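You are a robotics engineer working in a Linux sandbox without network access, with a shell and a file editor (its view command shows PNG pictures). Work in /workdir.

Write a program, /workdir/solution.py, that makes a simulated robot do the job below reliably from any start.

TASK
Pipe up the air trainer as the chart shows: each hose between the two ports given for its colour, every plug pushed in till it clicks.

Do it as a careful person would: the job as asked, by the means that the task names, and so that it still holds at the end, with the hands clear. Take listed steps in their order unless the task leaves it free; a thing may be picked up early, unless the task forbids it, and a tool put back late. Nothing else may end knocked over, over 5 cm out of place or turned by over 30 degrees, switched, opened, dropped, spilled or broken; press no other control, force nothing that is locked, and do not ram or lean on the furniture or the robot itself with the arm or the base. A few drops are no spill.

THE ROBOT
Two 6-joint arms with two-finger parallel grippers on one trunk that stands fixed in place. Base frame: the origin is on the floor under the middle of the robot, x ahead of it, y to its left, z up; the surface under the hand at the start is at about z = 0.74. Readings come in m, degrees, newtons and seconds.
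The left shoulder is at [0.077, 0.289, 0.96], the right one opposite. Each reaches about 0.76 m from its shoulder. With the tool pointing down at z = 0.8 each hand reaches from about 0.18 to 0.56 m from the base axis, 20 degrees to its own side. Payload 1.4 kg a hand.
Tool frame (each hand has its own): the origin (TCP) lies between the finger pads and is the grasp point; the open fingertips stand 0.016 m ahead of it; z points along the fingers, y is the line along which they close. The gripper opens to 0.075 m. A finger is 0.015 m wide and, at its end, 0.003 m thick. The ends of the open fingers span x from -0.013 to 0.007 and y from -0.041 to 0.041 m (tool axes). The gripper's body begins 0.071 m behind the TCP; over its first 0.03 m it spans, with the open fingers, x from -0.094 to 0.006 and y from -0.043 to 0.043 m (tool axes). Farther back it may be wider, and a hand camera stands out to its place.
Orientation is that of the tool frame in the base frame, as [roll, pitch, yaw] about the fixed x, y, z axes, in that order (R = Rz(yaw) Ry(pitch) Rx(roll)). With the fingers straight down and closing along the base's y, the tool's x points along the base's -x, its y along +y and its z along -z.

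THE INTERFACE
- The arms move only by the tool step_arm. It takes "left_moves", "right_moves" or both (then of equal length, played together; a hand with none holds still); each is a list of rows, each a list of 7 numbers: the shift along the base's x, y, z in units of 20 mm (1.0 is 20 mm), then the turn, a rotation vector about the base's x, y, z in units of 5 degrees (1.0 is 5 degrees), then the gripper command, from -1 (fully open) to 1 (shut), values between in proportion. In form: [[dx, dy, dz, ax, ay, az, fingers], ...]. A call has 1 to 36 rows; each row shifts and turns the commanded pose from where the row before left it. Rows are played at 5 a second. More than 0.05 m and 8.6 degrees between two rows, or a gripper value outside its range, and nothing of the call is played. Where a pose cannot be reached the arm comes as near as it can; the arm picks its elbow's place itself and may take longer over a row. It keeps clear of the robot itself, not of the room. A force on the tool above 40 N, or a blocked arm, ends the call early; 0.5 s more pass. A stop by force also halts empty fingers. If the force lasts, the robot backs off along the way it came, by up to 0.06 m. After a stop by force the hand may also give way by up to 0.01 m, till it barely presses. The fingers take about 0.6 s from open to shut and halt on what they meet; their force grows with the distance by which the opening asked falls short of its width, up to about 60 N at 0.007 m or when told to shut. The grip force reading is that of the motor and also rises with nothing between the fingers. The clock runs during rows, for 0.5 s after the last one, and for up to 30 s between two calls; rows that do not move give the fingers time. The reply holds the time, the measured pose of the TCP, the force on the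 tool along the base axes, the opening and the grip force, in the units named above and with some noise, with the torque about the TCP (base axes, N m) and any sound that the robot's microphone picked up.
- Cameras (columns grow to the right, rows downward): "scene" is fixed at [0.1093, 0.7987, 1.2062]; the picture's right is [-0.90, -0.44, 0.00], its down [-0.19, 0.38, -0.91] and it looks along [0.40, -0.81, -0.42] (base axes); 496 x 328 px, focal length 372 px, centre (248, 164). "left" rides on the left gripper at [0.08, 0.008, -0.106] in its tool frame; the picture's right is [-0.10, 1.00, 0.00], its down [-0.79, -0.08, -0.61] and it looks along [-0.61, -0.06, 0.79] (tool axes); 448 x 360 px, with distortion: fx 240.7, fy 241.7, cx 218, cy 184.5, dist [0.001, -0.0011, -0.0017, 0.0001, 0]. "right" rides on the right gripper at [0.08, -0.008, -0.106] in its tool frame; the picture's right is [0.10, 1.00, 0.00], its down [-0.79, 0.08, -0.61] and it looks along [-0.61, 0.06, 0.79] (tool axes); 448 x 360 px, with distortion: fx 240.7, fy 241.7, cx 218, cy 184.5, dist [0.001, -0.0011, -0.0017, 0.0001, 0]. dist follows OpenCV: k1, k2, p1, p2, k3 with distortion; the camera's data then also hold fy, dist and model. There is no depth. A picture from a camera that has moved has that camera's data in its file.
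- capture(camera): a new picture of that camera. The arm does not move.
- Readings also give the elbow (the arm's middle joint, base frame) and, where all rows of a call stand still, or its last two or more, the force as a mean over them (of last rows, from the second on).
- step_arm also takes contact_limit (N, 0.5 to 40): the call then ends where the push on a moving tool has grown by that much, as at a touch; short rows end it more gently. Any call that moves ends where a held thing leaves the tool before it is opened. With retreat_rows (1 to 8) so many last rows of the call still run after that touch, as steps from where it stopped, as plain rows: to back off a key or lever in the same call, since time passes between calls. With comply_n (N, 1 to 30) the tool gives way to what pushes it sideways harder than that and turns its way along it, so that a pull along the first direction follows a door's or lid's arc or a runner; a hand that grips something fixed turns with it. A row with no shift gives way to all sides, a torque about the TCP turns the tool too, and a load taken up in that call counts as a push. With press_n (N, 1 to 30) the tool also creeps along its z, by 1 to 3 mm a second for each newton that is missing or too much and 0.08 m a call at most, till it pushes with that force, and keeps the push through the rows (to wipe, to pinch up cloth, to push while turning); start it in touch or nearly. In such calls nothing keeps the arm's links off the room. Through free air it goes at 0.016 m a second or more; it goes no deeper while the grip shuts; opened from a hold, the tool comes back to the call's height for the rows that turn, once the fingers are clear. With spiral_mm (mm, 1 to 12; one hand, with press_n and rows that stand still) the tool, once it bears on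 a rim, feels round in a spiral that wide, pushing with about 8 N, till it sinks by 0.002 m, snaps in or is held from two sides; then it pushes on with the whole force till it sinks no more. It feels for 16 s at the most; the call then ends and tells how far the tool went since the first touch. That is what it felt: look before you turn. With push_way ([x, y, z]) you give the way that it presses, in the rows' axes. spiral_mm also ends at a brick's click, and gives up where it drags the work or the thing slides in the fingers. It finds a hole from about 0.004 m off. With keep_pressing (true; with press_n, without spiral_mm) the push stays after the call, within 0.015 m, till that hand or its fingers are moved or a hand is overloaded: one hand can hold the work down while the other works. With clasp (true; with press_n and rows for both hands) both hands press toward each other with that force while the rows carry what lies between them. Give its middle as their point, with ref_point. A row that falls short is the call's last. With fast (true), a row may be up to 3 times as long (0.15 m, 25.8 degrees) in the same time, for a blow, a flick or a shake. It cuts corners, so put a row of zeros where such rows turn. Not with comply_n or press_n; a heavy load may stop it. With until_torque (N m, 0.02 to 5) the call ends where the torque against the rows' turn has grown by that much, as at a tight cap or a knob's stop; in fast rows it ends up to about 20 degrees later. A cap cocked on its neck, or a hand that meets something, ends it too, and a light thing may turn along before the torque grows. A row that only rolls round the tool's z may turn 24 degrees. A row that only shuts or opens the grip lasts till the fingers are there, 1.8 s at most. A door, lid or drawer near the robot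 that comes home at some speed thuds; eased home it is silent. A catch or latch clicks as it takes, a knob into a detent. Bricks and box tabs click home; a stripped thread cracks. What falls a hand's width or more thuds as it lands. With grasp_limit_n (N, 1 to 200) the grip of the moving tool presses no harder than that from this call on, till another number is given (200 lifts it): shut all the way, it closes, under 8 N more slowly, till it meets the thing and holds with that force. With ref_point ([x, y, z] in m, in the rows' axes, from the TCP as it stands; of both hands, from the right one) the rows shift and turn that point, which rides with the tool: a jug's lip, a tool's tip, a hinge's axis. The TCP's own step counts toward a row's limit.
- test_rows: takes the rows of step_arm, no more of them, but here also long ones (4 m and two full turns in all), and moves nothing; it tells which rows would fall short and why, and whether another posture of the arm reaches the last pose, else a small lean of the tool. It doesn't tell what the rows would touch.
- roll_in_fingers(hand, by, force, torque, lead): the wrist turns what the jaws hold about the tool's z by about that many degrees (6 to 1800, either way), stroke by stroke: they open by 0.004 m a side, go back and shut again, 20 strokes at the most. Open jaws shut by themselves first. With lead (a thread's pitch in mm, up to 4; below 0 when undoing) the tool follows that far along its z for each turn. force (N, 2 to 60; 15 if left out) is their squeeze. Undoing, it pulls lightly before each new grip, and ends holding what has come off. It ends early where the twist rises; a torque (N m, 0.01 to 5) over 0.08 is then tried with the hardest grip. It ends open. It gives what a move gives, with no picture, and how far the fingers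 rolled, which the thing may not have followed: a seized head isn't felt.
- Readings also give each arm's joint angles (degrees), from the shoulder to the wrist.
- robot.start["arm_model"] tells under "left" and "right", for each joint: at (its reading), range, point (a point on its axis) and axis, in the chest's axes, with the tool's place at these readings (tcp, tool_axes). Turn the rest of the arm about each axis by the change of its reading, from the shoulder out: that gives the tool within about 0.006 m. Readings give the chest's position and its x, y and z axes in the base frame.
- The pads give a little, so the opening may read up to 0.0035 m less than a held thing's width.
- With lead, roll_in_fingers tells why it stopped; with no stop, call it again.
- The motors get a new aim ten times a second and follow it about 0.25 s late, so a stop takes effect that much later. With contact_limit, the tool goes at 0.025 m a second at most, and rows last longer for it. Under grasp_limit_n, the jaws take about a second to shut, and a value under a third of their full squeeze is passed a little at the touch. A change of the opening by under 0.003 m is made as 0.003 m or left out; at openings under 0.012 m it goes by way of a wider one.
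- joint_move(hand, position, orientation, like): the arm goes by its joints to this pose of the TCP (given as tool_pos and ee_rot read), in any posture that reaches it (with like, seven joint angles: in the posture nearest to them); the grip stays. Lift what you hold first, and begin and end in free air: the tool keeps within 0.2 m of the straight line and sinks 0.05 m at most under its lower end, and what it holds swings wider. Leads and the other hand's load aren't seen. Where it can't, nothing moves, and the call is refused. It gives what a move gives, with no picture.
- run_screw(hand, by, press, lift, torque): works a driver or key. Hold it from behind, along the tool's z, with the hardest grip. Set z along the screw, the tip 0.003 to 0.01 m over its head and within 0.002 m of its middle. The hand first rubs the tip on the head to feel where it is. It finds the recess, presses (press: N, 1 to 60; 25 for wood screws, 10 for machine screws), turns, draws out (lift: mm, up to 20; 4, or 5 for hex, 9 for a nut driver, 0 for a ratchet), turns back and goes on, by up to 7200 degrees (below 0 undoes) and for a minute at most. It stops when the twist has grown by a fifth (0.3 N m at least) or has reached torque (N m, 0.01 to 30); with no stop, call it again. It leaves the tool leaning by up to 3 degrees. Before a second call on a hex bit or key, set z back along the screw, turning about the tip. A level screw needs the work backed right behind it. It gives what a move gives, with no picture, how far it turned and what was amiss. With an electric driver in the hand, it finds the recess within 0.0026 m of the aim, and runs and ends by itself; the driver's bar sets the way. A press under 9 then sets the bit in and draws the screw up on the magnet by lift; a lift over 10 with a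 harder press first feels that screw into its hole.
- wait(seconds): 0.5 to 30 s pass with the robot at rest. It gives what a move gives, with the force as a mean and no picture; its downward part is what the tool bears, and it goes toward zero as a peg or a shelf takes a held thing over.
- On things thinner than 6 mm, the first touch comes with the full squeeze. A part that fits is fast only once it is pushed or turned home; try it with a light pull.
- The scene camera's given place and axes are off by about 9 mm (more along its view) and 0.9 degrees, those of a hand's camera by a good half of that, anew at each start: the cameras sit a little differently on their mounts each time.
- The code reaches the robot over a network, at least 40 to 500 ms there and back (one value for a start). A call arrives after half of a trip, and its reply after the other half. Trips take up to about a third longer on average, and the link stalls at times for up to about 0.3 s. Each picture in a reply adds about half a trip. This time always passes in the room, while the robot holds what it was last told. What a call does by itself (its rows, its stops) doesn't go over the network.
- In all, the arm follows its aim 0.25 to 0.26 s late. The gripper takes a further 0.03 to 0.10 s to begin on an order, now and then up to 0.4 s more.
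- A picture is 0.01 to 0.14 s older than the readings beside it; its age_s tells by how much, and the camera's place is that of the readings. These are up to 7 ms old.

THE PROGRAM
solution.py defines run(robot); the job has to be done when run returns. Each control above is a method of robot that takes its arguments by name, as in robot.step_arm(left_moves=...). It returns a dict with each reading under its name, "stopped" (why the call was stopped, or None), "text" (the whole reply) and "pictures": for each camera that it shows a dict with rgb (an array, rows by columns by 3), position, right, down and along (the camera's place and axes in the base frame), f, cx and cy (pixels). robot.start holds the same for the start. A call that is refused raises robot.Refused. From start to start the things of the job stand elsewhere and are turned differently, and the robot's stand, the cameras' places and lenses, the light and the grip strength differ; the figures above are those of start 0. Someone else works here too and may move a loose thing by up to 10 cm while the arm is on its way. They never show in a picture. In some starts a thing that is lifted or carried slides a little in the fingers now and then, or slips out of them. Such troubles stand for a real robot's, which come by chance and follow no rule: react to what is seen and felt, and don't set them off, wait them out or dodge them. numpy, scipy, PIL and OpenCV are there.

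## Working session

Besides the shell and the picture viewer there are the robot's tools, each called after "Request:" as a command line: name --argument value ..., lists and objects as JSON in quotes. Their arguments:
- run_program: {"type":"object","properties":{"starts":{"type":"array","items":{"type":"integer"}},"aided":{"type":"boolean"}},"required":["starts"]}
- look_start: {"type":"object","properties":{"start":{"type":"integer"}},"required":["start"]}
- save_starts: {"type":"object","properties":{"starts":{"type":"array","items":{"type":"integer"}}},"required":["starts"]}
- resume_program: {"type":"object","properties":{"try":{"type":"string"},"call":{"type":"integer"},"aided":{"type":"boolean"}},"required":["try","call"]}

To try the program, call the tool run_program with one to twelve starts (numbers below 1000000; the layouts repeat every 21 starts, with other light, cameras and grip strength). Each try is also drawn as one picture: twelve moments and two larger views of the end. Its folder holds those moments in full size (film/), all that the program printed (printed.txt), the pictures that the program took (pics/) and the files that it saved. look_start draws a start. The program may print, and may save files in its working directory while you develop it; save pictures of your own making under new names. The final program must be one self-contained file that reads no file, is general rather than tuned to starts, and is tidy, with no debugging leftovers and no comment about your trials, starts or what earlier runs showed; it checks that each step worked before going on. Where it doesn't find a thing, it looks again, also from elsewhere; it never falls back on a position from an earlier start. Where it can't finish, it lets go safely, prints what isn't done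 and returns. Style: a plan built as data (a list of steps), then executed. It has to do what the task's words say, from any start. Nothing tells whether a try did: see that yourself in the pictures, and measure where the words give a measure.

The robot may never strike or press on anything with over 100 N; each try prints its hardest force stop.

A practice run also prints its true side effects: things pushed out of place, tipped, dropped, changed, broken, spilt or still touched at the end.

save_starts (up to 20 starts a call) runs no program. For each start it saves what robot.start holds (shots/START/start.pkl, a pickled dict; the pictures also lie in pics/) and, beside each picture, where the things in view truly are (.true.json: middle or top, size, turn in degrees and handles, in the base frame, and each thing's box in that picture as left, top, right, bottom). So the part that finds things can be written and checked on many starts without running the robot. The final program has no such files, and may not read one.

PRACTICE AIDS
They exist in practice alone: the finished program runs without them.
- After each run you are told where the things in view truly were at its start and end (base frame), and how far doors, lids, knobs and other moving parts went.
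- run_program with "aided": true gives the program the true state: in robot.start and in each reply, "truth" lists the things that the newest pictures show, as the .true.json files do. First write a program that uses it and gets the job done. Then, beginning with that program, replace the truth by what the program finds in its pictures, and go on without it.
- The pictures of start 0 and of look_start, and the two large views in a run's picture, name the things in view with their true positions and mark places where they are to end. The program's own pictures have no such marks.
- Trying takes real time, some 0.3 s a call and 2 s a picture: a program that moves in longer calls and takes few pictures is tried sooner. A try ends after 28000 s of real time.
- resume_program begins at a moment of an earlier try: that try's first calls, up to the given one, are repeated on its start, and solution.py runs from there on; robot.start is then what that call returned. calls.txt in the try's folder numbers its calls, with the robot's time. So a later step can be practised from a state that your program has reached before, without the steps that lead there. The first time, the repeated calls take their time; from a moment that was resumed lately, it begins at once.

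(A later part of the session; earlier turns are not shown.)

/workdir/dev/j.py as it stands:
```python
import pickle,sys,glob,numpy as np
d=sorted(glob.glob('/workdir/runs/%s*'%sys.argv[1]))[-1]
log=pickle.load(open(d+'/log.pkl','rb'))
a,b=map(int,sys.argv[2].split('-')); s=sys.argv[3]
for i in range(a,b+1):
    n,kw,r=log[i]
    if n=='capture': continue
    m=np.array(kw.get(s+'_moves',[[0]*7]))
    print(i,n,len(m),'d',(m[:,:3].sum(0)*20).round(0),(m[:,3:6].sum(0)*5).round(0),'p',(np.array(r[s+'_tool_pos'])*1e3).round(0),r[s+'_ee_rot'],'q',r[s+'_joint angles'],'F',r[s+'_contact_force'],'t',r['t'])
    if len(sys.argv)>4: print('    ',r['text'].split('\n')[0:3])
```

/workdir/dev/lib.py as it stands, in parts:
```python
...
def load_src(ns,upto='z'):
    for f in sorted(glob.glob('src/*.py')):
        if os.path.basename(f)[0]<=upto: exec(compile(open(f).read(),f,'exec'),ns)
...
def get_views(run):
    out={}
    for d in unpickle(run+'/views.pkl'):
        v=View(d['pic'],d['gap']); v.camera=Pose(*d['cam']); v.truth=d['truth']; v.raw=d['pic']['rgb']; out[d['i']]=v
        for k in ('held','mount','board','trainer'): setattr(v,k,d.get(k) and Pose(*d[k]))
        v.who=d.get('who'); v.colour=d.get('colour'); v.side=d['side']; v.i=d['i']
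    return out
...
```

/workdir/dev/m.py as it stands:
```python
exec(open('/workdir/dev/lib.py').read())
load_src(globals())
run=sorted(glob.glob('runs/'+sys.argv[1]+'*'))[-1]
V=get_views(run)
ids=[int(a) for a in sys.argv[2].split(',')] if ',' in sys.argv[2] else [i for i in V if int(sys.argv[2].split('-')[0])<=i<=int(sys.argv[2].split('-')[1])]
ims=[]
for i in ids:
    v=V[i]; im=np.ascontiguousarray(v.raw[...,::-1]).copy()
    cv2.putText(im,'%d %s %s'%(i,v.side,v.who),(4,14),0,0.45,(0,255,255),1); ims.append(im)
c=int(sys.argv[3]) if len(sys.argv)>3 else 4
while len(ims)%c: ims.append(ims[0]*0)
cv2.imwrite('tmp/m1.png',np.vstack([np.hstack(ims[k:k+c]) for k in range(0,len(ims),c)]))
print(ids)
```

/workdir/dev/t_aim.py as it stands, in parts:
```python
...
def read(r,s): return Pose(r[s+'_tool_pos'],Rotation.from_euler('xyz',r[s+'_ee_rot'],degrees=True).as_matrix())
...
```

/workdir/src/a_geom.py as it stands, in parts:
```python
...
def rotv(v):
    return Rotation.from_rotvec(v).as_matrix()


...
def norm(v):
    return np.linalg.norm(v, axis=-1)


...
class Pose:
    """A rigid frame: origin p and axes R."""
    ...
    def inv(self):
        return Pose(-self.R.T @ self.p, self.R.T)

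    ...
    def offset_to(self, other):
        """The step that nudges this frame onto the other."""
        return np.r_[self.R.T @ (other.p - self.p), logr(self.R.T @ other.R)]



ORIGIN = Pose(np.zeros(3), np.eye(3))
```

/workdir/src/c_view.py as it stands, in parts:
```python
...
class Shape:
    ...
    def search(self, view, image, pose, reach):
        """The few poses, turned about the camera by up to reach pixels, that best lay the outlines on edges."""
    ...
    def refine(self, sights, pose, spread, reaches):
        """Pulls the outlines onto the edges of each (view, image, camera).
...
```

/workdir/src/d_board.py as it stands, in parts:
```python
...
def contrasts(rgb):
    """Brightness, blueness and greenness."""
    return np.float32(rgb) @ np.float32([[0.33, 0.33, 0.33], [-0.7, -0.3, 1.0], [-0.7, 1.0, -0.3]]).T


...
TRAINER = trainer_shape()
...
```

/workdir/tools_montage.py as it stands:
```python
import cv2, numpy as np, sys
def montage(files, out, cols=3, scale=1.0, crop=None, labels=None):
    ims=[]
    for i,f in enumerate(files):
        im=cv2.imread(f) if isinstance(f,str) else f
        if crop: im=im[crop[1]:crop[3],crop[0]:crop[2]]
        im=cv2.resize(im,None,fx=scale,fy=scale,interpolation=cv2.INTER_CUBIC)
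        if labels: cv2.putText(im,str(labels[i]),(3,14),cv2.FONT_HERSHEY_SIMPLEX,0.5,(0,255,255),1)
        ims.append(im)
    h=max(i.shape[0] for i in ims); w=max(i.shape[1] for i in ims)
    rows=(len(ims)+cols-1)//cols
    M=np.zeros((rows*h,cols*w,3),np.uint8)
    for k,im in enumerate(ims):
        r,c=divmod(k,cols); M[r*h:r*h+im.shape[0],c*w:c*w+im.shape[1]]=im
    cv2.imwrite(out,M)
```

```bash
cd /workdir && cat > dev/t_false.py <<'E'
exec(open('/workdir/dev/lib.py').read()); load_src(globals())
rng=np.random.default_rng(0); T=[];F=[]
for run in sorted(glob.glob('runs/026*')):
    V=get_views(run); ids=[i for i,v in V.items() if v.trainer is not None]
    for i in rng.choice(ids,14,replace=False):
        v=V[i]; image = cv2.GaussianBlur(contrasts(v.rgb), (0, 0), 0.6)
        for k in range(2):
            guess=v.trainer if k==0 else Pose(rng.normal(0,0.015,3),rotv(rng.normal(0,0.1,3)))*v.trainer
            for pose in TRAINER.search(v, image, guess, 36):
                f=TRAINER.refine([(v, image, ORIGIN)], pose, [0.03] * 3 + [0.08] * 3, (8, 6, 4, 3, 2, 2))
                d=f.pose.inv().offset_to(v.trainer.inv()); (T if norm(d[:3])<0.003 else F).append((round(f.share,2),f.count,round(norm(d[:3])*1e3),v.who[5:]))
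    del V
print(np.percentile([t[0] for t in T],[0,2,10,50,90])); print(len(F))
for f in sorted(F,key=lambda f:-f[0])[:60]: print(f,end=' ')
E
time python3 dev/t_false.py
```

```text
[0.28  0.568 0.67  0.83  0.93 ]
484
(np.float64(0.93), 107, 7, 'take_hanging') (np.float64(0.93), 107, 6, 'take_hanging') (np.float64(0.82), 207, 4, 'tip_offset') (np.float64(0.68), 389, 4, 'tip_offset') (np.float64(0.64), 299, 9, 'take_hanging') (np.float64(0.64), 251, 20, 'look') (np.float64(0.63), 319, 12, 'tip_offset') (np.float64(0.63), 251, 19, 'look') (np.float64(0.62), 366, 10, 'tip_offset') (np.float64(0.62), 262, 12, 'tip_offset') (np.float64(0.62), 164, 5, 'tip_offset') (np.float64(0.61), 201, 4, 'tip_offset') (np.float64(0.6), 303, 14, 'straddle') (np.float64(0.6), 270, 4, 'tip_offset') (np.float64(0.6), 323, 4, 'tip_offset') (np.float64(0.6), 371, 8, 'tip_offset') (np.float64(0.6), 319, 9, 'tip_offset') (np.float64(0.6), 285, 17, 'look') (np.float64(0.59), 443, 3, 'tip_offset') (np.float64(0.59), 414, 4, 'tip_offset') (np.float64(0.59), 232, 11, 'look') (np.float64(0.58), 187, 17, 'look') (np.float64(0.58), 407, 5, 'tip_offset') (np.float64(0.58), 310, 10, 'tip_offset') (np.float64(0.57), 461, 5, 'straddle') (np.float64(0.56), 382, 5, 'tip_offset') (np.float64(0.55), 443, 12, 'tip_offset') (np.float64(0.55), 361, 6, 'tip_offset') (np.float64(0.54), 211, 4, 'tip_offset') (np.float64(0.54), 210, 4, 'tip_offset') (np.float64(0.54), 421, 4, 'tip_offset') (np.float64(0.53), 344, 5, 'straddle') (np.float64(0.53), 171, 6, 'tip_offset') (np.float64(0.53), 352, 4, 'tip_offset') (np.float64(0.52), 282, 11, 'tip_offset') (np.float64(0.52), 221, 17, 'line_up') (np.float64(0.51), 255, 10, 'straddle') (np.float64(0.51), 330, 4, 'tip_offset') (np.float64(0.51), 644, 7, 'look') (np.float64(0.5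), 67, 19, 'tip_offset') (np.float64(0.5), 325, 4, 'tip_offset') (np.float64(0.5), 222, 5, 'tip_offset') (np.float64(0.5), 314, 3, 'tip_offset') (np.float64(0.5), 607, 8, 'look') (np.float64(0.5), 269, 13, 'tip_offset') (np.float64(0.49), 191, 6, 'tip_offset') (np.float64(0.49), 140, 24, 'look') (np.float64(0.49), 402, 10, 'straddle') (np.float64(0.49), 200, 11, 'tip_offset') (np.float64(0.49), 330, 4, 'tip_offset') (np.float64(0.49), 263, 13, 'straddle') (np.float64(0.49), 271, 13, 'tip_offset') (np.float64(0.49), 616, 9, 'look') (np.float64(0.48), 273, 13, 'straddle') (np.float64(0.48), 288, 9, 'straddle') (np.float64(0.48), 230, 9, 'line_up') (np.float64(0.48), 395, 15, 'straddle') (np.float64(0.48), 116, 4, 'tip_offset') (np.float64(0.48), 310, 4, 'tip_offset') (np.float64(0.48), 291, 4, 'tip_offset') 
real	2m54.371s
user	2m51.795s
sys	0m1.008s
```

```bash
cd /workdir && awk '$1>=523 && $1<=680' runs/026_start220/trace.txt | grep -v "sight" | cut -c1-230 | head -150
```

```text
523 742s < plug_in  = None L(431 -75 896 t1 a66 g12.9) <427 -77 893 t2> <580 -90 817 t1>
523 742s > press_home yellow main valve OUT
530 751s < straddle [right yellow main valve OUT] = P(583 -91 792 az0 el0) L(449 -59 905 t3 a66 g12.9) <449 -56 903 t3> <580 -89 817 t3>
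531 752s < close_on [right yellow] = None L(452 -57 908 t3 a66 g12.9) R(584 -92 818 t1 a21 g13.3) <452 -54 906 t3> <581 -89 817 t3>
532 756s      push [563.8, -98.7, 810.5] F [0.4, -1.5, 25.6] <436 -72 900 t1> <579 -90 817 t3>
533 757s      push [569.1, -95.8, 816.0] F [-1.7, -5.2, 19.9] <434 -74 899 t1> <579 -90 817 t3>
533 757s < push [right] = None L(437 -74 901 t1 a66 g12.9) R(577 -90 809 t14 a21 g13.3) <434 -74 899 t1> <579 -90 817 t3>
534 760s      push [561.1, -97.9, 802.9] F [2.2, -0.3, 29.9] <436 -72 899 t1> <579 -90 816 t3>
535 762s      push [568.3, -94.9, 813.4] F [-8.7, -6.9, 24.8] <433 -75 899 t1> <579 -90 816 t3>
535 762s < push [right] = None L(436 -75 901 t1 a66 g12.9) R(576 -89 806 t15 a21 g13.1) <433 -75 899 t1> <579 -90 816 t3>
536 765s      push [562.1, -96.8, 803.5] F [3.2, -4.0, 27.8] <439 -67 900 t2> <580 -89 816 t3>
537 766s      push [569.5, -94.5, 813.9] F [-12.9, -9.4, 22.8] <437 -70 899 t1> <580 -89 816 t3>
537 766s < push [right] = None L(439 -71 901 t1 a66 g12.9) R(577 -89 806 t12 a21 g12.9) <437 -70 899 t1> <580 -89 816 t3>
538 769s      push [560.1, -96.5, 801.3] F [-0.4, -5.5, 32.3] <436 -72 899 t1> <579 -89 816 t3>
539 771s      push [567.9, -93.6, 812.9] F [-10.6, -10.5, 24.2] <433 -75 898 t1> <579 -90 816 t3>
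539 771s < push [right] = None L(436 -75 900 t1 a66 g12.9) R(576 -88 806 t16 a21 g13.4) <433 -75 898 t1> <579 -90 816 t3>
540 774s      push [562.8, -100.3, 801.2] F [0.6, -0.4, 29.5] <437 -70 899 t1> <580 -89 815 t2>
541 776s      push [569.7, -96.5, 811.7] F [-8.7, -4.3, 26.0] <434 -74 899 t1> <580 -90 815 t1>
541 776s < push [right] = None L(437 -74 901 t1 a66 g12.9) R(577 -90 805 t15 a21 g12.9) <434 -74 899 t1> <580 -90 815 t1>
542 778s      push [560.2, -98.3, 799.0] F [2.8, -1.4, 34.3] <432 -76 898 t1> <579 -90 815 t3>
543 780s      push [568.4, -95.1, 811.0] F [-7.8, -7.9, 27.2] <431 -77 898 t1> <579 -90 815 t3>
543 780s < push [right] = None L(435 -76 900 t0 a66 g12.9) R(576 -89 804 t18 a21 g13.3) <431 -77 898 t1> <579 -90 815 t3>
544 781s    ! play [] stopped in row 1 (right hand): the force on the tool passed its limit at 40 N (the readings are from after the stop); the commanded pose is now the me
551 790s    ! play [] stopped in row 2 (right hand): the arm was blocked; the commanded pose is now the measured one
551 790s X straddle an arm was stopped while it was lining up L(458 -55 913 t4 a66 g12.9) <456 -54 911 t3> <580 -89 815 t3>
551 790s X press_home an arm was stopped while it was lining up L(458 -55 913 t4 a66 g12.9) <456 -54 911 t3> <580 -89 815 t3>
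551 790s > press_home yellow main valve OUT
558 797s < straddle [right yellow main valve OUT] = P(583 -91 792 az0 el0) L(458 -55 913 t5 a66 g12.9) <456 -55 911 t4> <580 -89 815 t3>
559 799s    ! play [] stopped in row 3 (right hand): the arm was blocked; the commanded pose is now the measured one
559 799s < close_on [right yellow] = None L(461 -51 915 t5 a66 g12.9) R(579 -91 813 t1 a20 g12.9) <459 -51 913 t4> <581 -90 815 t3>
560 801s      push [567.1, -100.5, 820.2] F [4.3, 1.2, 14.8] <459 -51 913 t4> <581 -89 815 t3>
561 802s      push [569.7, -101.3, 823.3] F [-5.7, -2.2, -0.5] <458 -52 913 t4> <581 -90 815 t2>
561 802s < push [right] = None L(461 -51 915 t5 a66 g12.9) R(578 -95 812 t0 a20 g12.9) <458 -52 913 t4> <581 -90 815 t2>
562 804s      push [564.9, -104.1, 816.0] F [2.2, 1.5, 20.5] <458 -52 913 t4> <581 -90 815 t2>
563 805s      push [569.4, -102.1, 822.3] F [7.6, 3.3, 5.9] <458 -52 913 t4> <580 -90 815 t1>
563 805s < push [right] = None L(461 -51 915 t5 a66 g12.9) R(578 -95 811 t0 a20 g12.9) <458 -52 913 t4> <580 -90 815 t1>
564 808s      push [567.1, -102.1, 816.9] F [0.5, 0.4, 21.1] <461 -48 914 t4> <581 -90 815 t3>
565 809s      push [570.9, -100.6, 823.2] F [9.4, 2.8, 5.9] <461 -49 914 t4> <581 -90 815 t2>
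565 809s < push [right] = None L(463 -49 916 t5 a66 g12.9) R(579 -94 811 t3 a20 g12.9) <461 -49 914 t4> <581 -90 815 t2>
566 811s      push [562.1, -101.5, 814.9] F [4.1, 1.3, 21.5] <458 -53 914 t4> <580 -89 815 t2>
567 812s      push [566.4, -99.3, 821.2] F [8.0, 2.6, 6.3] <458 -54 913 t4> <579 -90 815 t3>
567 812s < push [right] = None L(461 -53 915 t5 a66 g12.9) R(576 -93 810 t3 a20 g12.9) <458 -54 913 t4> <579 -90 815 t3>
568 815s      push [565.2, -105.7, 814.7] F [1.9, 1.8, 20.1] <461 -49 915 t4> <581 -90 814 t2>
569 816s      push [569.9, -104.3, 821.1] F [7.1, 3.7, 5.6] <461 -50 915 t4> <580 -91 814 t2>
569 816s < push [right] = None L(463 -50 917 t5 a66 g12.9) R(578 -97 810 t3 a20 g12.9) <461 -50 915 t4> <580 -91 814 t2>
570 818s      push [562.3, -105.1, 813.2] F [4.2, 1.7, 21.0] <458 -54 914 t4> <580 -91 814 t2>
571 819s      push [567.5, -103.3, 819.9] F [8.5, 3.1, 5.6] <458 -54 914 t4> <579 -91 814 t3>
571 819s < push [right] = None L(461 -53 916 t5 a66 g12.9) R(577 -96 809 t4 a20 g12.9) <458 -54 914 t4> <579 -91 814 t3>
579 828s < straddle [right yellow main valve OUT] = P(583 -91 790 az0 el0) L(466 -46 918 t6 a66 g12.9) <464 -46 916 t5> <581 -89 814 t2>
580 830s < close_on [right yellow] = None L(467 -45 919 t6 a66 g12.9) R(583 -92 814 t0 a22 g13.3) <465 -44 917 t5> <580 -89 814 t2>
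581 833s      push [568.4, -98.9, 811.9] F [7.0, 3.2, 20.2] <458 -55 914 t4> <579 -90 814 t3>
582 834s      push [574.0, -95.5, 819.1] F [9.4, 3.1, 5.0] <458 -55 914 t4> <579 -90 814 t3>
582 834s < push [right] = None L(461 -53 916 t5 a66 g12.9) R(579 -92 809 t11 a22 g12.9) <458 -55 914 t4> <579 -90 814 t3>
583 838s    ! play ['heard: snap'] 
583 838s      push [566.1, -97.4, 806.6] F [1.5, 0.4, 22.2] <457 -55 914 t4> <580 -90 812 t1>
584 840s      push [572.9, -93.1, 816.3] F [5.2, -1.2, 11.1] <457 -55 914 t4> <579 -90 812 t3>
584 840s < push [right] = None L(461 -53 916 t5 a66 g12.9) R(578 -90 806 t11 a22 g12.9) <457 -55 914 t4> <579 -90 812 t3>
586 842s < press_home  = None L(462 -55 918 t5 a66 g12.9) <459 -56 916 t4> <579 -90 812 t2>
586 842s > plug_in yellow cylinder IN
586 842s < approach [left cylinder IN] = -36 L(462 -55 918 t5 a66 g12.9) <459 -56 916 t4> <579 -90 812 t2>
592 851s < line_up [left yellow] = None L(474 -83 834 t0 a66 g12.9) <471 -81 833 t2> <580 -90 812 t1>
595 853s < line_up [left yellow] = None L(474 -83 829 t0 a66 g12.9) <470 -82 827 t2> <580 -90 812 t1>
596 853s < tip_offset [left cylinder IN] = [-4.0, 2.7, 1.3] L(474 -83 828 t0 a66 g12.9) <471 -82 828 t2> <580 -90 812 t1>
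598 858s < tip_offset [left cylinder IN] = [-2.2, -1.0, 0.7] L(476 -86 828 t1 a66 g12.9) <472 -86 827 t1> <580 -90 812 t1>
600 862s < tip_offset [left cylinder IN] = [-0.3, 0.0, 0.1] L(478 -85 827 t1 a66 g12.9) <474 -85 826 t1> <580 -90 812 t1>
602 866s < tip_offset [left cylinder IN] = [0.5, -0.3, -0.9] L(478 -86 826 t0 a66 g12.9) <475 -85 825 t1> <580 -90 812 t1>
604 870s < tip_offset [left cylinder IN] = [1.2, -0.7, -2.9] L(479 -86 824 t0 a66 g12.9) <476 -85 823 t2> <580 -90 812 t1>
604 870s < feel_in [left cylinder IN] = True L(479 -86 824 t0 a66 g12.9) <476 -85 823 t2> <580 -90 812 t1>
605 872s      push [476.6, -72.7, 832.1] F [5.4, -16.6, -5.9] <476 -83 823 t5> <580 -90 812 t1>
606 874s      push [496.8, -52.3, 842.8] F [4.3, -3.9, -3.6] <498 -58 830 t2> <580 -90 812 t1>
606 874s < push [left] = None L(502 -57 832 t2 a66 g12.9) <498 -58 830 t2> <580 -90 812 t1>
607 874s < tip_offset [left cylinder IN] = [21.6, 27.9, 3.3] L(501 -58 831 t2 a66 g12.9) <498 -58 830 t2> <580 -90 812 t1>
608 877s      push [496.3, -27.8, 825.6] F [-1.3, -6.1, -1.1] <497 -34 815 t8> <580 -90 812 t0>
609 878s      push [514.8, -8.4, 835.2] F [5.2, -4.1, -3.4] <516 -14 824 t3> <580 -90 812 t0>
609 878s < push [left] = None L(519 -12 824 t6 a66 g12.9) <516 -14 824 t3> <580 -90 812 t0>
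610 878s < tip_offset [left cylinder IN] = [39.5, 72.9, -1.6] L(519 -13 825 t6 a66 g12.9) <517 -13 825 t3> <580 -90 812 t0>
611 881s      push [506.0, 34.5, 801.5] F [-2.4, 0.9, 1.8] <509 33 791 t5> <580 -90 812 t0>
612 882s      push [528.0, 57.9, 811.7] F [-0.6, 0.1, 3.5] <533 55 803 t6> <580 -90 812 t0>
612 882s < push [left] = None L(534 53 801 t2 a66 g12.9) <533 55 803 t6> <580 -90 812 t0>
613 882s < tip_offset [left cylinder IN] = [58.9, 139.2, -21.3] L(536 56 804 t2 a66 g12.9) <534 55 805 t6> <580 -90 812 t0>
615 883s < tip_offset [left cylinder IN] = [65.7, 144.9, -18.3] L(543 61 809 t4 a66 g12.9) <540 61 808 t7> <580 -90 812 t0>
617 885s < tip_offset [left cylinder IN] = [51.8, 128.8, -23.2] L(529 45 804 t3 a66 g12.9) <526 45 803 t7> <580 -90 812 t0>
618 886s < sink [left cylinder IN] = False L(536 54 805 t3 a66 g12.9) <533 54 805 t7> <580 -90 812 t0>
619 886s < tip_offset [left cylinder IN] = [58.6, 137.6, -21.4] L(536 53 805 t3 a66 g12.9) <533 54 805 t7> <580 -90 812 t0>
620 889s      push [551.2, 72.6, 830.7] F [-2.4, -3.7, -6.2] <552 66 818 t9> <580 -90 812 t0>
621 889s      push [557.2, 87.0, 826.3] F [-8.2, -4.1, -7.4] <556 79 813 t9> <580 -90 812 t0>
621 889s < push [left] = None L(562 82 816 t8 a66 g12.9) <556 79 813 t9> <580 -90 812 t0>
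622 889s < tip_offset [left cylinder IN] = [82.2, 164.5, -10.3] L(562 82 816 t8 a66 g12.9) <556 80 813 t9> <580 -90 812 t0>
623 892s      push [559.2, 91.7, 827.8] F [-21.8, -0.7, 1.9] <556 82 815 t13> <580 -90 812 t0>
624 893s      push [558.7, 99.1, 823.7] F [-13.8, -7.3, 4.3] <556 89 813 t13> <580 -90 812 t0>
624 893s < push [left] = None L(563 93 813 t12 a66 g12.9) <556 89 813 t13> <580 -90 812 t0>
625 893s < tip_offset [left cylinder IN] = [76.4, 173.2, -13.3] L(559 92 813 t13 a66 g12.9) <556 89 813 t13> <580 -90 812 t0>
626 896s      push [555.0, 97.3, 827.6] F [-19.4, -0.9, 6.1] <555 89 815 t15> <580 -90 812 t0>
627 897s      push [554.0, 103.9, 823.0] F [-7.6, -7.2, 1.1] <555 95 810 t13> <580 -90 812 t0>
627 897s < push [left] = None L(558 98 812 t13 a66 g12.9) <555 95 810 t13> <580 -90 812 t0>
628 897s < tip_offset [left cylinder IN] = [77.0, 176.3, -14.1] L(559 95 812 t13 a66 g12.9) <555 95 809 t13> <580 -90 812 t0>
629 900s      push [564.0, 109.5, 827.5] F [-19.0, 5.7, 2.5] <565 108 811 t9> <580 -90 812 t0>
630 901s      push [589.2, 127.2, 845.8] F [-1.0, -0.6, 0.5] <595 124 835 t6> <580 -90 812 t0>
630 901s < push [left] = None L(595 122 836 t5 a66 g12.9) <595 124 835 t6> <580 -90 812 t0>
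631 901s < tip_offset [left cylinder IN] = [121.3, 207.8, 11.1] L(598 124 838 t6 a66 g12.9) <595 125 835 t6> <580 -90 812 t0>
631 901s < pull_out [left cylinder IN] = None L(598 124 838 t6 a66 g12.9) <595 125 835 t6> <580 -90 812 t0>
634 905s X line_up the yellow plug is not in the fingers  <649 77 753 t110> <580 -90 812 t1>
634 905s X plug_in the yellow plug is not in the fingers  <649 77 753 t110> <580 -90 812 t1>
634 905s > fetch yellow
634 905s > unplug yellow main valve OUT
647 922s < straddle [right yellow main valve OUT] = P(583 -91 788 az0 el0)  <649 77 753 t110> <580 -90 812 t1>
648 924s < close_on [right yellow] = None R(583 -91 813 t0 a22 g13.3) <649 77 753 t110> <580 -90 812 t1>
649 924s < tip_offset [right main valve OUT] = [-1.2, -1.0, -15.9] R(582 -91 811 t0 a22 g13.3) <649 77 753 t110> <580 -90 812 t1>
650 926s      push [578.7, -94.2, 823.0] F [4.7, 1.4, -6.6] <649 77 753 t110> <580 -90 812 t1>
651 926s      push [578.3, -94.3, 821.9] F [5.5, 2.4, -0.7] <649 77 753 t110> <580 -90 812 t1>
651 926s < push [right] = None R(582 -91 811 t0 a22 g13.3) <649 77 753 t110> <580 -90 812 t1>
652 926s < tip_offset [right main valve OUT] = [-1.2, -1.0, -15.9] R(582 -91 811 t1 a22 g13.3) <649 77 753 t110> <580 -90 812 t1>
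653 928s      push [579.0, -93.6, 823.9] F [12.2, 4.6, -2.1] <649 77 753 t110> <580 -90 813 t1>
654 929s      push [578.4, -94.4, 822.3] F [11.2, 3.7, -0.2] <649 77 753 t110> <580 -90 813 t1>
654 929s < push [right] = None R(582 -91 811 t0 a22 g13.3) <649 77 753 t110> <580 -90 813 t1>
655 929s < tip_offset [right main valve OUT] = [-1.2, -1.1, -15.8] R(582 -91 811 t0 a22 g13.3) <649 77 753 t110> <580 -90 813 t1>
656 932s      push [579.7, -93.5, 824.7] F [14.6, 5.6, -5.2] <649 77 753 t110> <580 -90 813 t1>
657 933s      push [578.6, -94.5, 821.8] F [-9.6, -3.5, -2.4] <649 77 753 t110> <580 -90 813 t1>
657 933s < push [right] = None R(582 -91 811 t1 a22 g13.3) <649 77 753 t110> <580 -90 813 t1>
658 933s < tip_offset [right main valve OUT] = [-1.2, -1.1, -15.8] R(582 -91 811 t1 a22 g13.3) <649 77 753 t110> <580 -90 813 t1>
659 935s      push [579.6, -93.3, 824.8] F [-21.9, -8.5, -15.4] <649 77 753 t110> <580 -90 813 t1>
660 936s      push [578.4, -93.5, 821.7] F [-13.5, -5.4, -3.1] <649 77 753 t110> <580 -90 813 t1>
660 936s < push [right] = None R(582 -90 811 t1 a22 g13.3) <649 77 753 t110> <580 -90 813 t1>
661 936s < tip_offset [right main valve OUT] = [-1.2, -1.0, -15.8] R(582 -91 811 t1 a22 g13.3) <649 77 753 t110> <580 -90 813 t1>
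662 938s      push [580.4, -92.8, 827.3] F [4.9, 1.5, -11.3] <649 77 753 t110> <580 -90 814 t1>
663 940s      push [578.7, -93.1, 823.9] F [-1.4, -0.3, -1.5] <649 77 753 t110> <580 -90 814 t1>
663 940s < push [right] = None R(582 -90 813 t1 a22 g13.3) <649 77 753 t110> <580 -90 814 t1>
664 940s < tip_offset [right main valve OUT] = [-1.2, -1.1, -14.0] R(582 -91 813 t1 a22 g13.3) <649 77 753 t110> <580 -90 814 t1>
665 942s    ! play ['heard: pop'] 
665 942s      push [599.0, -84.1, 849.7] F [3.6, 0.7, -1.8] <649 76 753 t108> <602 -81 841 t5>
666 944s      push [611.8, -76.9, 862.8] F [-2.7, -1.1, 2.8] <655 60 747 t90> <588 -84 826 t1>
666 944s < push [right] = None R(616 -73 852 t5 a22 g13.3) <655 60 747 t90> <588 -84 826 t1>
667 944s < tip_offset [right main valve OUT] = [35.2, 18.2, 26.3] R(616 -73 852 t5 a22 g13.3) <655 60 747 t90> <589 -84 825 t0>
667 944s < pull_out [right main valve OUT] = None R(616 -73 852 t5 a22 g13.3) <655 60 747 t90> <589 -84 825 t0>
667 944s < unplug  = None R(616 -73 852 t5 a22 g13.3) <655 60 747 t90> <589 -84 825 t0>
667 944s < fetch  = None R(616 -73 852 t5 a22 g13.3) <655 60 747 t90> <589 -84 825 t0>
667 944s > hand_over yellow
668 946s    ! play [] stopped in row 1 (right hand): the force on the tool passed its limit at 40 N (the readings are from after the stop); the commanded pose is now the me
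668 946s X hand_over an arm was stopped on its way R(601 -80 814 t1 a22 g13.3) <655 60 747 t90> <589 -84 817 t1>
668 946s > hand_over yellow
671 958s > take_hanging left yellow
675 963s < at_rest [left yellow] =  R(425 28 1142 t87 a22 g13.3) <502 26 929 t24> <421 27 1141 t87>
679 968s < at_rest [left yellow] =  R(424 27 1142 t87 a22 g13.3) <502 26 929 t23> <421 27 1141 t87>
679 968s X take_hanging the hanging yellow plug is not to be seen R(424 27 1142 t87 a22 g13.3) <502 26 929 t23> <421 27 1141 t87>
679 968s X hand_over the hanging yellow plug is not to be seen R(424 27 1142 t87 a22 g13.3) <502 26 929 t23> <421 27 1141 t87>
679 968s limit
679 968s real 3998 MB 164
```

```bash
cd /workdir && python3 dev/j.py 026_start220 521-560 left | cut -c1-200 | head -30;  python3 dev/j.py 026_start220 521-560 right | cut -c1-200 | head -30; python3 dev/j.py 026_start220 584-596 left | cut -c1-200;  python3 dev/m.py 026_start220 521,527,548,576 4; ls runs/026_start220 runs/026_start220/film
```

```text
522 step_arm 1 d [0 0 0] [0 0 0] p [420. -80. 914.] [-176.9, 66.4, 158.7] q [53.6, 24.5, 0.0, 114.9, -23.0, 116.2, 13.8] F [0.2, 0.3, 0.1] t 740.8
523 step_arm 1 d [0 0 0] [0 0 0] p [420. -80. 914.] [-176.9, 66.4, 158.7] q [53.6, 24.5, 0.0, 114.9, -23.0, 116.2, 13.8] F [-0.2, 0.8, 0.3] t 742.2
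524 step_arm 1 d [0 0 0] [0 0 0] p [432. -68. 920.] [-178.9, 68.4, 161.0] q [52.9, 24.5, 0.0, 114.9, -24.1, 120.2, 13.8] F [4.1, 6.6, 0.1] t 744.8
525 step_arm 1 d [0 0 0] [0 0 0] p [433. -68. 920.] [-179.1, 68.4, 161.1] q [52.9, 24.5, 0.0, 114.8, -24.2, 120.4, 13.7] F [5.0, 6.4, -0.2] t 746.1
526 step_arm 1 d [0 0 0] [0 0 0] p [434. -66. 920.] [-179.6, 68.5, 160.9] q [52.8, 24.6, 0.0, 114.8, -24.2, 120.8, 13.7] F [6.7, 6.5, 1.0] t 747.3
528 step_arm 1 d [0 0 0] [0 0 0] p [436. -65. 921.] [-180.0, 68.9, 161.2] q [52.7, 24.6, 0.0, 114.8, -24.5, 121.3, 13.5] F [8.4, 7.4, -0.2] t 749.1
529 step_arm 1 d [0 0 0] [0 0 0] p [436. -64. 922.] [180.0, 69.2, 161.4] q [52.6, 24.6, 0.0, 114.8, -24.7, 121.5, 13.5] F [9.3, 6.6, 0.6] t 750.1
530 step_arm 1 d [0 0 0] [0 0 0] p [437. -64. 923.] [-179.9, 69.3, 161.5] q [52.6, 24.6, 0.0, 114.8, -24.8, 121.5, 13.5] F [8.6, 6.2, -0.4] t 751.1
531 step_arm 1 d [0 0 0] [0 0 0] p [440. -62. 925.] [179.4, 69.9, 161.5] q [52.4, 24.5, 0.0, 114.8, -25.4, 122.1, 13.1] F [13.1, 3.4, -0.5] t 752.5
532 step_arm 1 d [0 0 0] [0 0 0] p [427. -77. 920.] [-176.4, 68.0, 160.7] q [53.2, 24.6, 0.0, 114.7, -24.4, 117.6, 13.6] F [2.6, 1.0, -0.1] t 755.6
533 step_arm 1 d [0 0 0] [0 0 0] p [426. -78. 919.] [-176.0, 67.8, 160.5] q [53.2, 24.6, 0.0, 114.7, -24.2, 117.1, 13.7] F [0.7, 0.8, 0.3] t 757.1
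534 step_arm 1 d [0 0 0] [0 0 0] p [427. -77. 919.] [-176.5, 67.9, 160.6] q [53.2, 24.6, 0.0, 114.7, -24.2, 117.6, 13.7] F [2.4, 1.5, -0.3] t 760.1
535 step_arm 1 d [0 0 0] [0 0 0] p [425. -79. 918.] [-175.9, 67.6, 160.5] q [53.3, 24.6, 0.0, 114.7, -24.1, 116.9, 13.7] F [1.1, 0.4, -0.1] t 761.7
536 step_arm 1 d [0 0 0] [0 0 0] p [430. -73. 919.] [-177.6, 68.1, 160.8] q [53.0, 24.6, 0.0, 114.7, -24.1, 118.7, 13.7] F [5.1, 2.0, -0.9] t 764.9
537 step_arm 1 d [0 0 0] [0 0 0] p [428. -76. 919.] [-176.9, 67.9, 160.7] q [53.1, 24.6, 0.0, 114.7, -24.1, 118.0, 13.7] F [2.8, 1.3, -0.4] t 766.3
538 step_arm 1 d [0 0 0] [0 0 0] p [427. -77. 918.] [-176.5, 67.8, 160.6] q [53.2, 24.6, 0.0, 114.7, -24.1, 117.5, 13.7] F [1.9, 1.0, -0.6] t 769.1
539 step_arm 1 d [0 0 0] [0 0 0] p [425. -79. 918.] [-175.9, 67.6, 160.4] q [53.3, 24.6, 0.0, 114.7, -24.1, 116.9, 13.7] F [1.1, 0.5, -0.2] t 770.7
540 step_arm 1 d [0 0 0] [0 0 0] p [428. -76. 919.] [-176.8, 67.8, 160.7] q [53.1, 24.6, 0.0, 114.7, -24.1, 117.9, 13.7] F [3.4, 1.8, -0.2] t 774.0
541 step_arm 1 d [0 0 0] [0 0 0] p [426. -78. 918.] [-176.1, 67.7, 160.5] q [53.2, 24.6, 0.0, 114.7, -24.1, 117.1, 13.7] F [1.8, 0.5, 1.1] t 775.5
542 step_arm 1 d [0 0 0] [0 0 0] p [424. -80. 918.] [-175.7, 67.5, 160.4] q [53.3, 24.6, 0.0, 114.7, -24.0, 116.7, 13.7] F [1.6, 0.7, -0.4] t 778.3
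543 step_arm 1 d [0 0 0] [0 0 0] p [424. -80. 918.] [-175.5, 67.4, 160.4] q [53.4, 24.6, 0.0, 114.7, -24.0, 116.5, 13.8] F [0.8, 0.4, 0.2] t 779.9
544 step_arm 1 d [0 0 0] [0 0 0] p [424. -80. 918.] [-175.6, 67.4, 160.3] q [53.4, 24.6, 0.0, 114.7, -24.0, 116.5, 13.7] F [0.6, 0.4, 0.2] t 780.8
545 step_arm 1 d [0 0 0] [0 0 0] p [435. -71. 924.] [-177.2, 69.5, 162.4] q [52.8, 24.6, 0.0, 114.7, -25.4, 120.0, 13.5] F [5.4, 2.1, -0.1] t 782.6
546 step_arm 1 d [0 0 0] [0 0 0] p [436. -69. 924.] [-177.8, 69.6, 162.3] q [52.7, 24.6, 0.0, 114.7, -25.4, 120.4, 13.4] F [8.0, 4.4, -1.1] t 784.0
547 step_arm 1 d [0 0 0] [0 0 0] p [438. -67. 926.] [-178.2, 70.0, 162.6] q [52.5, 24.6, 0.0, 114.7, -25.7, 120.9, 13.3] F [9.7, 4.5, 0.4] t 785.2
549 step_arm 1 d [0 0 0] [0 0 0] p [440. -66. 927.] [-178.4, 70.4, 162.8] q [52.4, 24.6, 0.0, 114.7, -26.2, 121.4, 13.1] F [10.7, 4.8, -1.2] t 787.0
550 step_arm 1 d [0 0 0] [0 0 0] p [442. -65. 929.] [-178.7, 70.8, 162.8] q [52.4, 24.6, 0.0, 114.6, -26.5, 121.7, 12.9] F [13.9, 3.6, -1.1] t 788.0
551 step_arm 1 d [0 0 0] [0 0 0] p [445. -60. 930.] [180.0, 71.1, 162.9] q [52.0, 24.6, 0.0, 114.6, -26.5, 122.7, 12.7] F [4.6, 1.9, 0.0] t 789.5
552 step_arm 1 d [0 0 0] [0 0 0] p [445. -60. 930.] [179.9, 71.1, 162.8] q [52.0, 24.6, 0.0, 114.6, -26.5, 122.9, 12.7] F [3.7, 1.5, 0.6] t 790.7
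553 step_arm 1 d [0 0 0] [0 0 0] p [445. -60. 930.] [179.8, 71.1, 162.8] q [52.1, 24.6, 0.0, 114.6, -26.6, 122.9, 12.7] F [4.6, 0.8, 0.1] t 791.9
522 step_arm 1 d [-9.  5.  0.] [0. 0. 0.] p [573. -89. 838.] [-173.2, 58.6, -112.7] q [13.8, 42.8, 0.0, 95.7, -7.7, 52.3, -31.9] F [-0.6, -7.0, 11.2] t 740.8
523 step_arm 3 d [0. 0. 0.] [0. 0. 0.] p [569. -88. 830.] [-173.3, 57.5, -113.1] q [14.3, 43.0, 0.0, 96.6, -8.1, 53.6, -32.0] F [0.2, -0.9, 3.5] t 742.2
524 step_arm 10 d [ 7.  4. 11.] [-26.  19. -15.] p [567. -90. 838.] [-177.2, 22.7, -127.4] q [22.0, 59.1, 0.0, 48.9, 50.9, 81.1, -28.4] F [-17.6, -7.6, -1.1] t 744.8
525 step_arm 3 d [12.  9. -4.] [ 3. -2. -5.] p [567. -88. 829.] [-178.5, 22.6, -133.2] q [22.1, 59.7, 0.0, 49.6, 49.3, 82.1, -22.9] F [-0.6, -1.6, 3.4] t 746.1
526 step_arm 3 d [13.  7.  4.] [ 2. -3.  0.] p [571. -86. 829.] [-178.5, 23.8, -133.2] q [22.0, 60.0, 0.0, 49.4, 48.1, 81.7, -22.8] F [-20.5, -10.9, 0.4] t 747.3
528 step_arm 3 d [12.  3.  9.] [ 2. -3. -0.] p [576. -84. 830.] [-179.0, 25.2, -133.4] q [21.7, 60.4, 0.0, 48.6, 47.4, 80.5, -22.8] F [-18.0, -8.0, -1.8] t 749.1
529 step_arm 2 d [7. 1. 8.] [ 1. -2. -0.] p [579. -83. 831.] [-179.3, 26.2, -133.5] q [21.4, 60.3, 0.0, 48.9, 46.6, 79.8, -22.8] F [-17.5, -7.7, -4.1] t 750.1
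530 step_arm 2 d [4. 0. 8.] [-0. -1. -0.] p [580. -85. 834.] [-178.5, 26.3, -133.4] q [21.4, 59.8, 0.0, 49.2, 46.3, 80.5, -22.7] F [-3.6, -2.7, -5.0] t 751.1
531 step_arm 3 d [0. 0. 0.] [0. 0. 0.] p [582. -86. 835.] [-177.7, 25.9, -132.8] q [21.5, 60.0, 0.0, 48.5, 46.9, 81.2, -23.3] F [-29.5, -13.6, -6.2] t 752.5
532 step_arm 13 d [-100.  -44.  -78.] [-5. 12. -1.] p [566. -89. 822.] [-176.0, 37.1, -135.3] q [21.1, 46.0, 0.0, 81.7, 16.3, 79.8, -19.0] F [0.4, -1.5, 25.6] t 755.6
533 step_arm 3 d [39. 22. 29.] [  5. -12.   1.] p [571. -86. 829.] [-174.4, 40.2, -135.1] q [21.2, 44.4, 0.0, 84.6, 11.5, 80.3, -18.1] F [-1.7, -5.2, 19.9] t 757.1
534 step_arm 12 d [-68. -29. -45.] [-8. 18. -1.] p [563. -88. 815.] [-175.3, 36.4, -135.4] q [21.6, 46.5, 0.0, 82.5, 15.4, 81.1, -18.5] F [2.2, -0.3, 29.9] t 760.1
535 step_arm 5 d [65. 30. 38.] [  8. -18.   1.] p [570. -85. 827.] [-173.5, 40.8, -135.1] q [21.6, 44.1, 0.0, 86.2, 9.3, 81.3, -17.6] F [-8.7, -6.9, 24.8] t 761.7
536 step_arm 13 d [-59. -26. -35.] [-9. 19. -1.] p [565. -86. 814.] [-176.0, 33.9, -135.8] q [21.9, 48.6, 0.0, 77.5, 20.8, 81.5, -18.6] F [3.2, -4.0, 27.8] t 764.9
537 step_arm 4 d [60. 27. 34.] [  8. -17.   1.] p [572. -84. 826.] [-173.8, 37.2, -134.6] q [21.9, 46.5, 0.0, 80.1, 16.5, 82.0, -18.7] F [-12.9, -9.4, 22.8] t 766.3
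538 step_arm 11 d [-70. -29. -42.] [-8. 15. -0.] p [562. -86. 813.] [-173.8, 36.6, -136.4] q [22.5, 46.0, 0.0, 84.0, 13.4, 83.6, -16.9] F [-0.4, -5.5, 32.3] t 769.1
539 step_arm 5 d [67. 29. 41.] [  8. -19.   1.] p [569. -83. 826.] [-171.6, 40.7, -135.4] q [22.5, 43.8, 0.0, 87.0, 8.2, 83.9, -16.7] F [-10.6, -10.5, 24.2] t 770.7
540 step_arm 13 d [-61. -33. -38.] [-4. 21. -2.] p [565. -90. 813.] [-177.2, 36.3, -136.7] q [20.8, 47.3, 0.0, 81.3, 16.4, 79.5, -18.3] F [0.6, -0.4, 29.5] t 774.0
541 step_arm 5 d [64. 28. 37.] [  9. -17.   1.] p [571. -87. 825.] [-176.7, 40.8, -135.9] q [20.4, 45.0, 0.0, 84.6, 10.9, 78.0, -18.1] F [-8.7, -4.3, 26.0] t 775.5
542 step_arm 11 d [-73. -31. -45.] [-9. 15. -1.] p [562. -88. 812.] [-176.0, 39.4, -136.7] q [21.2, 45.0, 0.0, 87.4, 9.1, 80.0, -17.2] F [2.8, -1.4, 34.3] t 778.3
543 step_arm 5 d [70. 32. 44.] [  9. -20.   1.] p [569. -85. 825.] [-174.0, 43.8, -136.0] q [21.1, 42.8, 0.0, 90.6, 3.3, 80.1, -16.5] F [-7.8, -7.9, 27.2] t 779.9
544 step_arm 3 d [0. 0. 0.] [0. 0. 0.] p [570. -85. 822.] [-173.8, 44.0, -135.6] q [21.1, 43.1, 0.0, 90.9, 2.5, 80.0, -16.8] F [4.8, -1.2, 6.5] t 780.8
545 step_arm 6 d [11.  2. 22.] [-8. 15. -4.] p [559. -91. 835.] [-179.7, 22.0, -140.2] q [22.1, 57.6, 0.0, 52.2, 49.1, 83.7, -16.5] F [-18.7, -7.5, -2.1] t 782.6
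546 step_arm 4 d [24.  9.  1.] [ 3. -5. -3.] p [567. -88. 830.] [-179.5, 23.1, -141.5] q [22.1, 59.1, 0.0, 50.8, 47.7, 84.1, -15.1] F [-23.6, -9.3, -1.3] t 784.0
547 step_arm 3 d [16.  6.  7.] [ 2. -4. -1.] p [572. -86. 829.] [-179.3, 24.4, -142.0] q [22.0, 59.2, 0.0, 51.0, 46.0, 84.1, -14.6] F [-12.1, -4.1, -0.9] t 785.2
549 step_arm 3 d [12.  2.  9.] [ 1. -3. -1.] p [577. -88. 830.] [-179.2, 25.0, -142.5] q [21.7, 59.6, 0.0, 50.3, 45.8, 84.2, -14.4] F [-5.7, -1.4, -2.0] t 787.0
550 step_arm 2 d [8. 3. 8.] [ 1. -2. -0.] p [580. -87. 831.] [-178.8, 25.2, -142.5] q [21.7, 60.0, 0.0, 49.3, 46.0, 84.5, -14.3] F [-34.8, -13.7, -7.0] t 788.0
551 step_arm 2 d [5. 3. 7.] [ 1. -2. -0.] p [573. -88. 826.] [-179.6, 23.9, -142.4] q [21.8, 60.1, 0.0, 49.8, 46.9, 84.1, -14.5] F [2.9, 1.5, -0.3] t 789.5
552 step_arm 3 d [12.  3. 12.] [ 2. -3.  2.] p [575. -91. 831.] [-178.9, 24.2, -140.6] q [21.5, 59.7, 0.0, 49.7, 47.2, 83.8, -16.4] F [-7.1, -2.2, -6.1] t 790.7
553 step_arm 3 d [10.  7.  8.] [ 2. -3.  0.] p [576. -91. 833.] [-178.8, 24.6, -140.2] q [21.4, 59.6, 0.0, 49.6, 47.0, 83.6, -16.7] F [-10.6, -4.5, -7.4] t 791.9
584 step_arm 1 d [0 0 0] [0 0 0] p [448. -59. 933.] [-179.7, 72.0, 164.1] q [51.9, 24.6, 0.0, 114.6, -27.4, 123.8, 12.6] F [1.4, -0.4, -0.3] t 839.5
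585 step_arm 1 d [0 0 0] [0 0 0] p [448. -59. 933.] [-179.7, 72.0, 164.1] q [52.0, 24.6, 0.0, 114.6, -27.4, 123.8, 12.6] F [1.0, -0.4, -0.4] t 840.9
586 step_arm 1 d [0 0 0] [0 0 0] p [449. -60. 935.] [-178.5, 72.5, 165.3] q [51.9, 24.6, 0.0, 114.6, -28.1, 123.8, 12.6] F [1.5, 0.2, 0.0] t 842.5
587 step_arm 1 d [0 0 0] [0 0 0] p [449. -60. 935.] [-178.4, 72.6, 165.4] q [51.9, 24.6, 0.0, 114.6, -28.1, 123.8, 12.6] F [0.7, -0.5, -0.6] t 843.8
588 step_arm 1 d [0 0 0] [0 0 0] p [448. -59. 933.] [-179.6, 72.1, 164.2] q [52.0, 24.6, 0.0, 114.6, -27.5, 123.8, 12.6] F [0.8, 0.3, -0.1] t 846.3
589 step_arm 6 d [ 41.  -6. -44.] [  0.  -0. -11.] p [487. -64. 888.] [179.4, 71.1, 152.6] q [45.0, 34.1, 0.0, 112.1, -36.4, 107.3, 5.9] F [0.0, -0.7, 2.3] t 848.1
591 step_arm 5 d [-23. -21. -35.] [ 0.  4. -8.] p [464. -83. 853.] [-176.3, 67.3, 148.8] q [46.0, 37.5, 0.0, 112.9, -37.3, 99.9, 5.7] F [-0.8, 0.9, 3.1] t 850.0
592 step_arm 2 d [ 0. -2. -0.] [-0. -0. -0.] p [464. -85. 852.] [-176.0, 67.6, 148.9] q [46.1, 37.8, 0.0, 112.9, -38.0, 99.8, 5.7] F [0.2, 0.6, 2.6] t 851.0
594 step_arm 2 d [-1. -1. -4.] [-0.  0.  0.] p [463. -86. 847.] [-176.1, 67.5, 148.7] q [46.3, 38.6, 0.0, 112.8, -38.6, 99.8, 5.8] F [-3.1, 4.4, 3.9] t 852.4
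595 step_arm 2 d [ 0. -1.  1.] [-0.  0.  0.] p [463. -86. 847.] [-176.0, 67.5, 148.7] q [46.3, 38.7, 0.0, 112.8, -38.6, 99.8, 5.8] F [-4.2, 4.7, 2.5] t 853.4
[521, 527, 548, 576]
runs/026_start220:
calls.txt
film
film.png
log.pkl
pics
printed.txt
solution.py
trace.txt
views.pkl

runs/026_start220/film:
00_0s.png
01_45s.png
02_90s.png
03_115s.png
04_164s.png
05_228s.png
06_316s.png
07_435s.png
08_606s.png
09_711s.png
10_833s.png
11_969s.png
```

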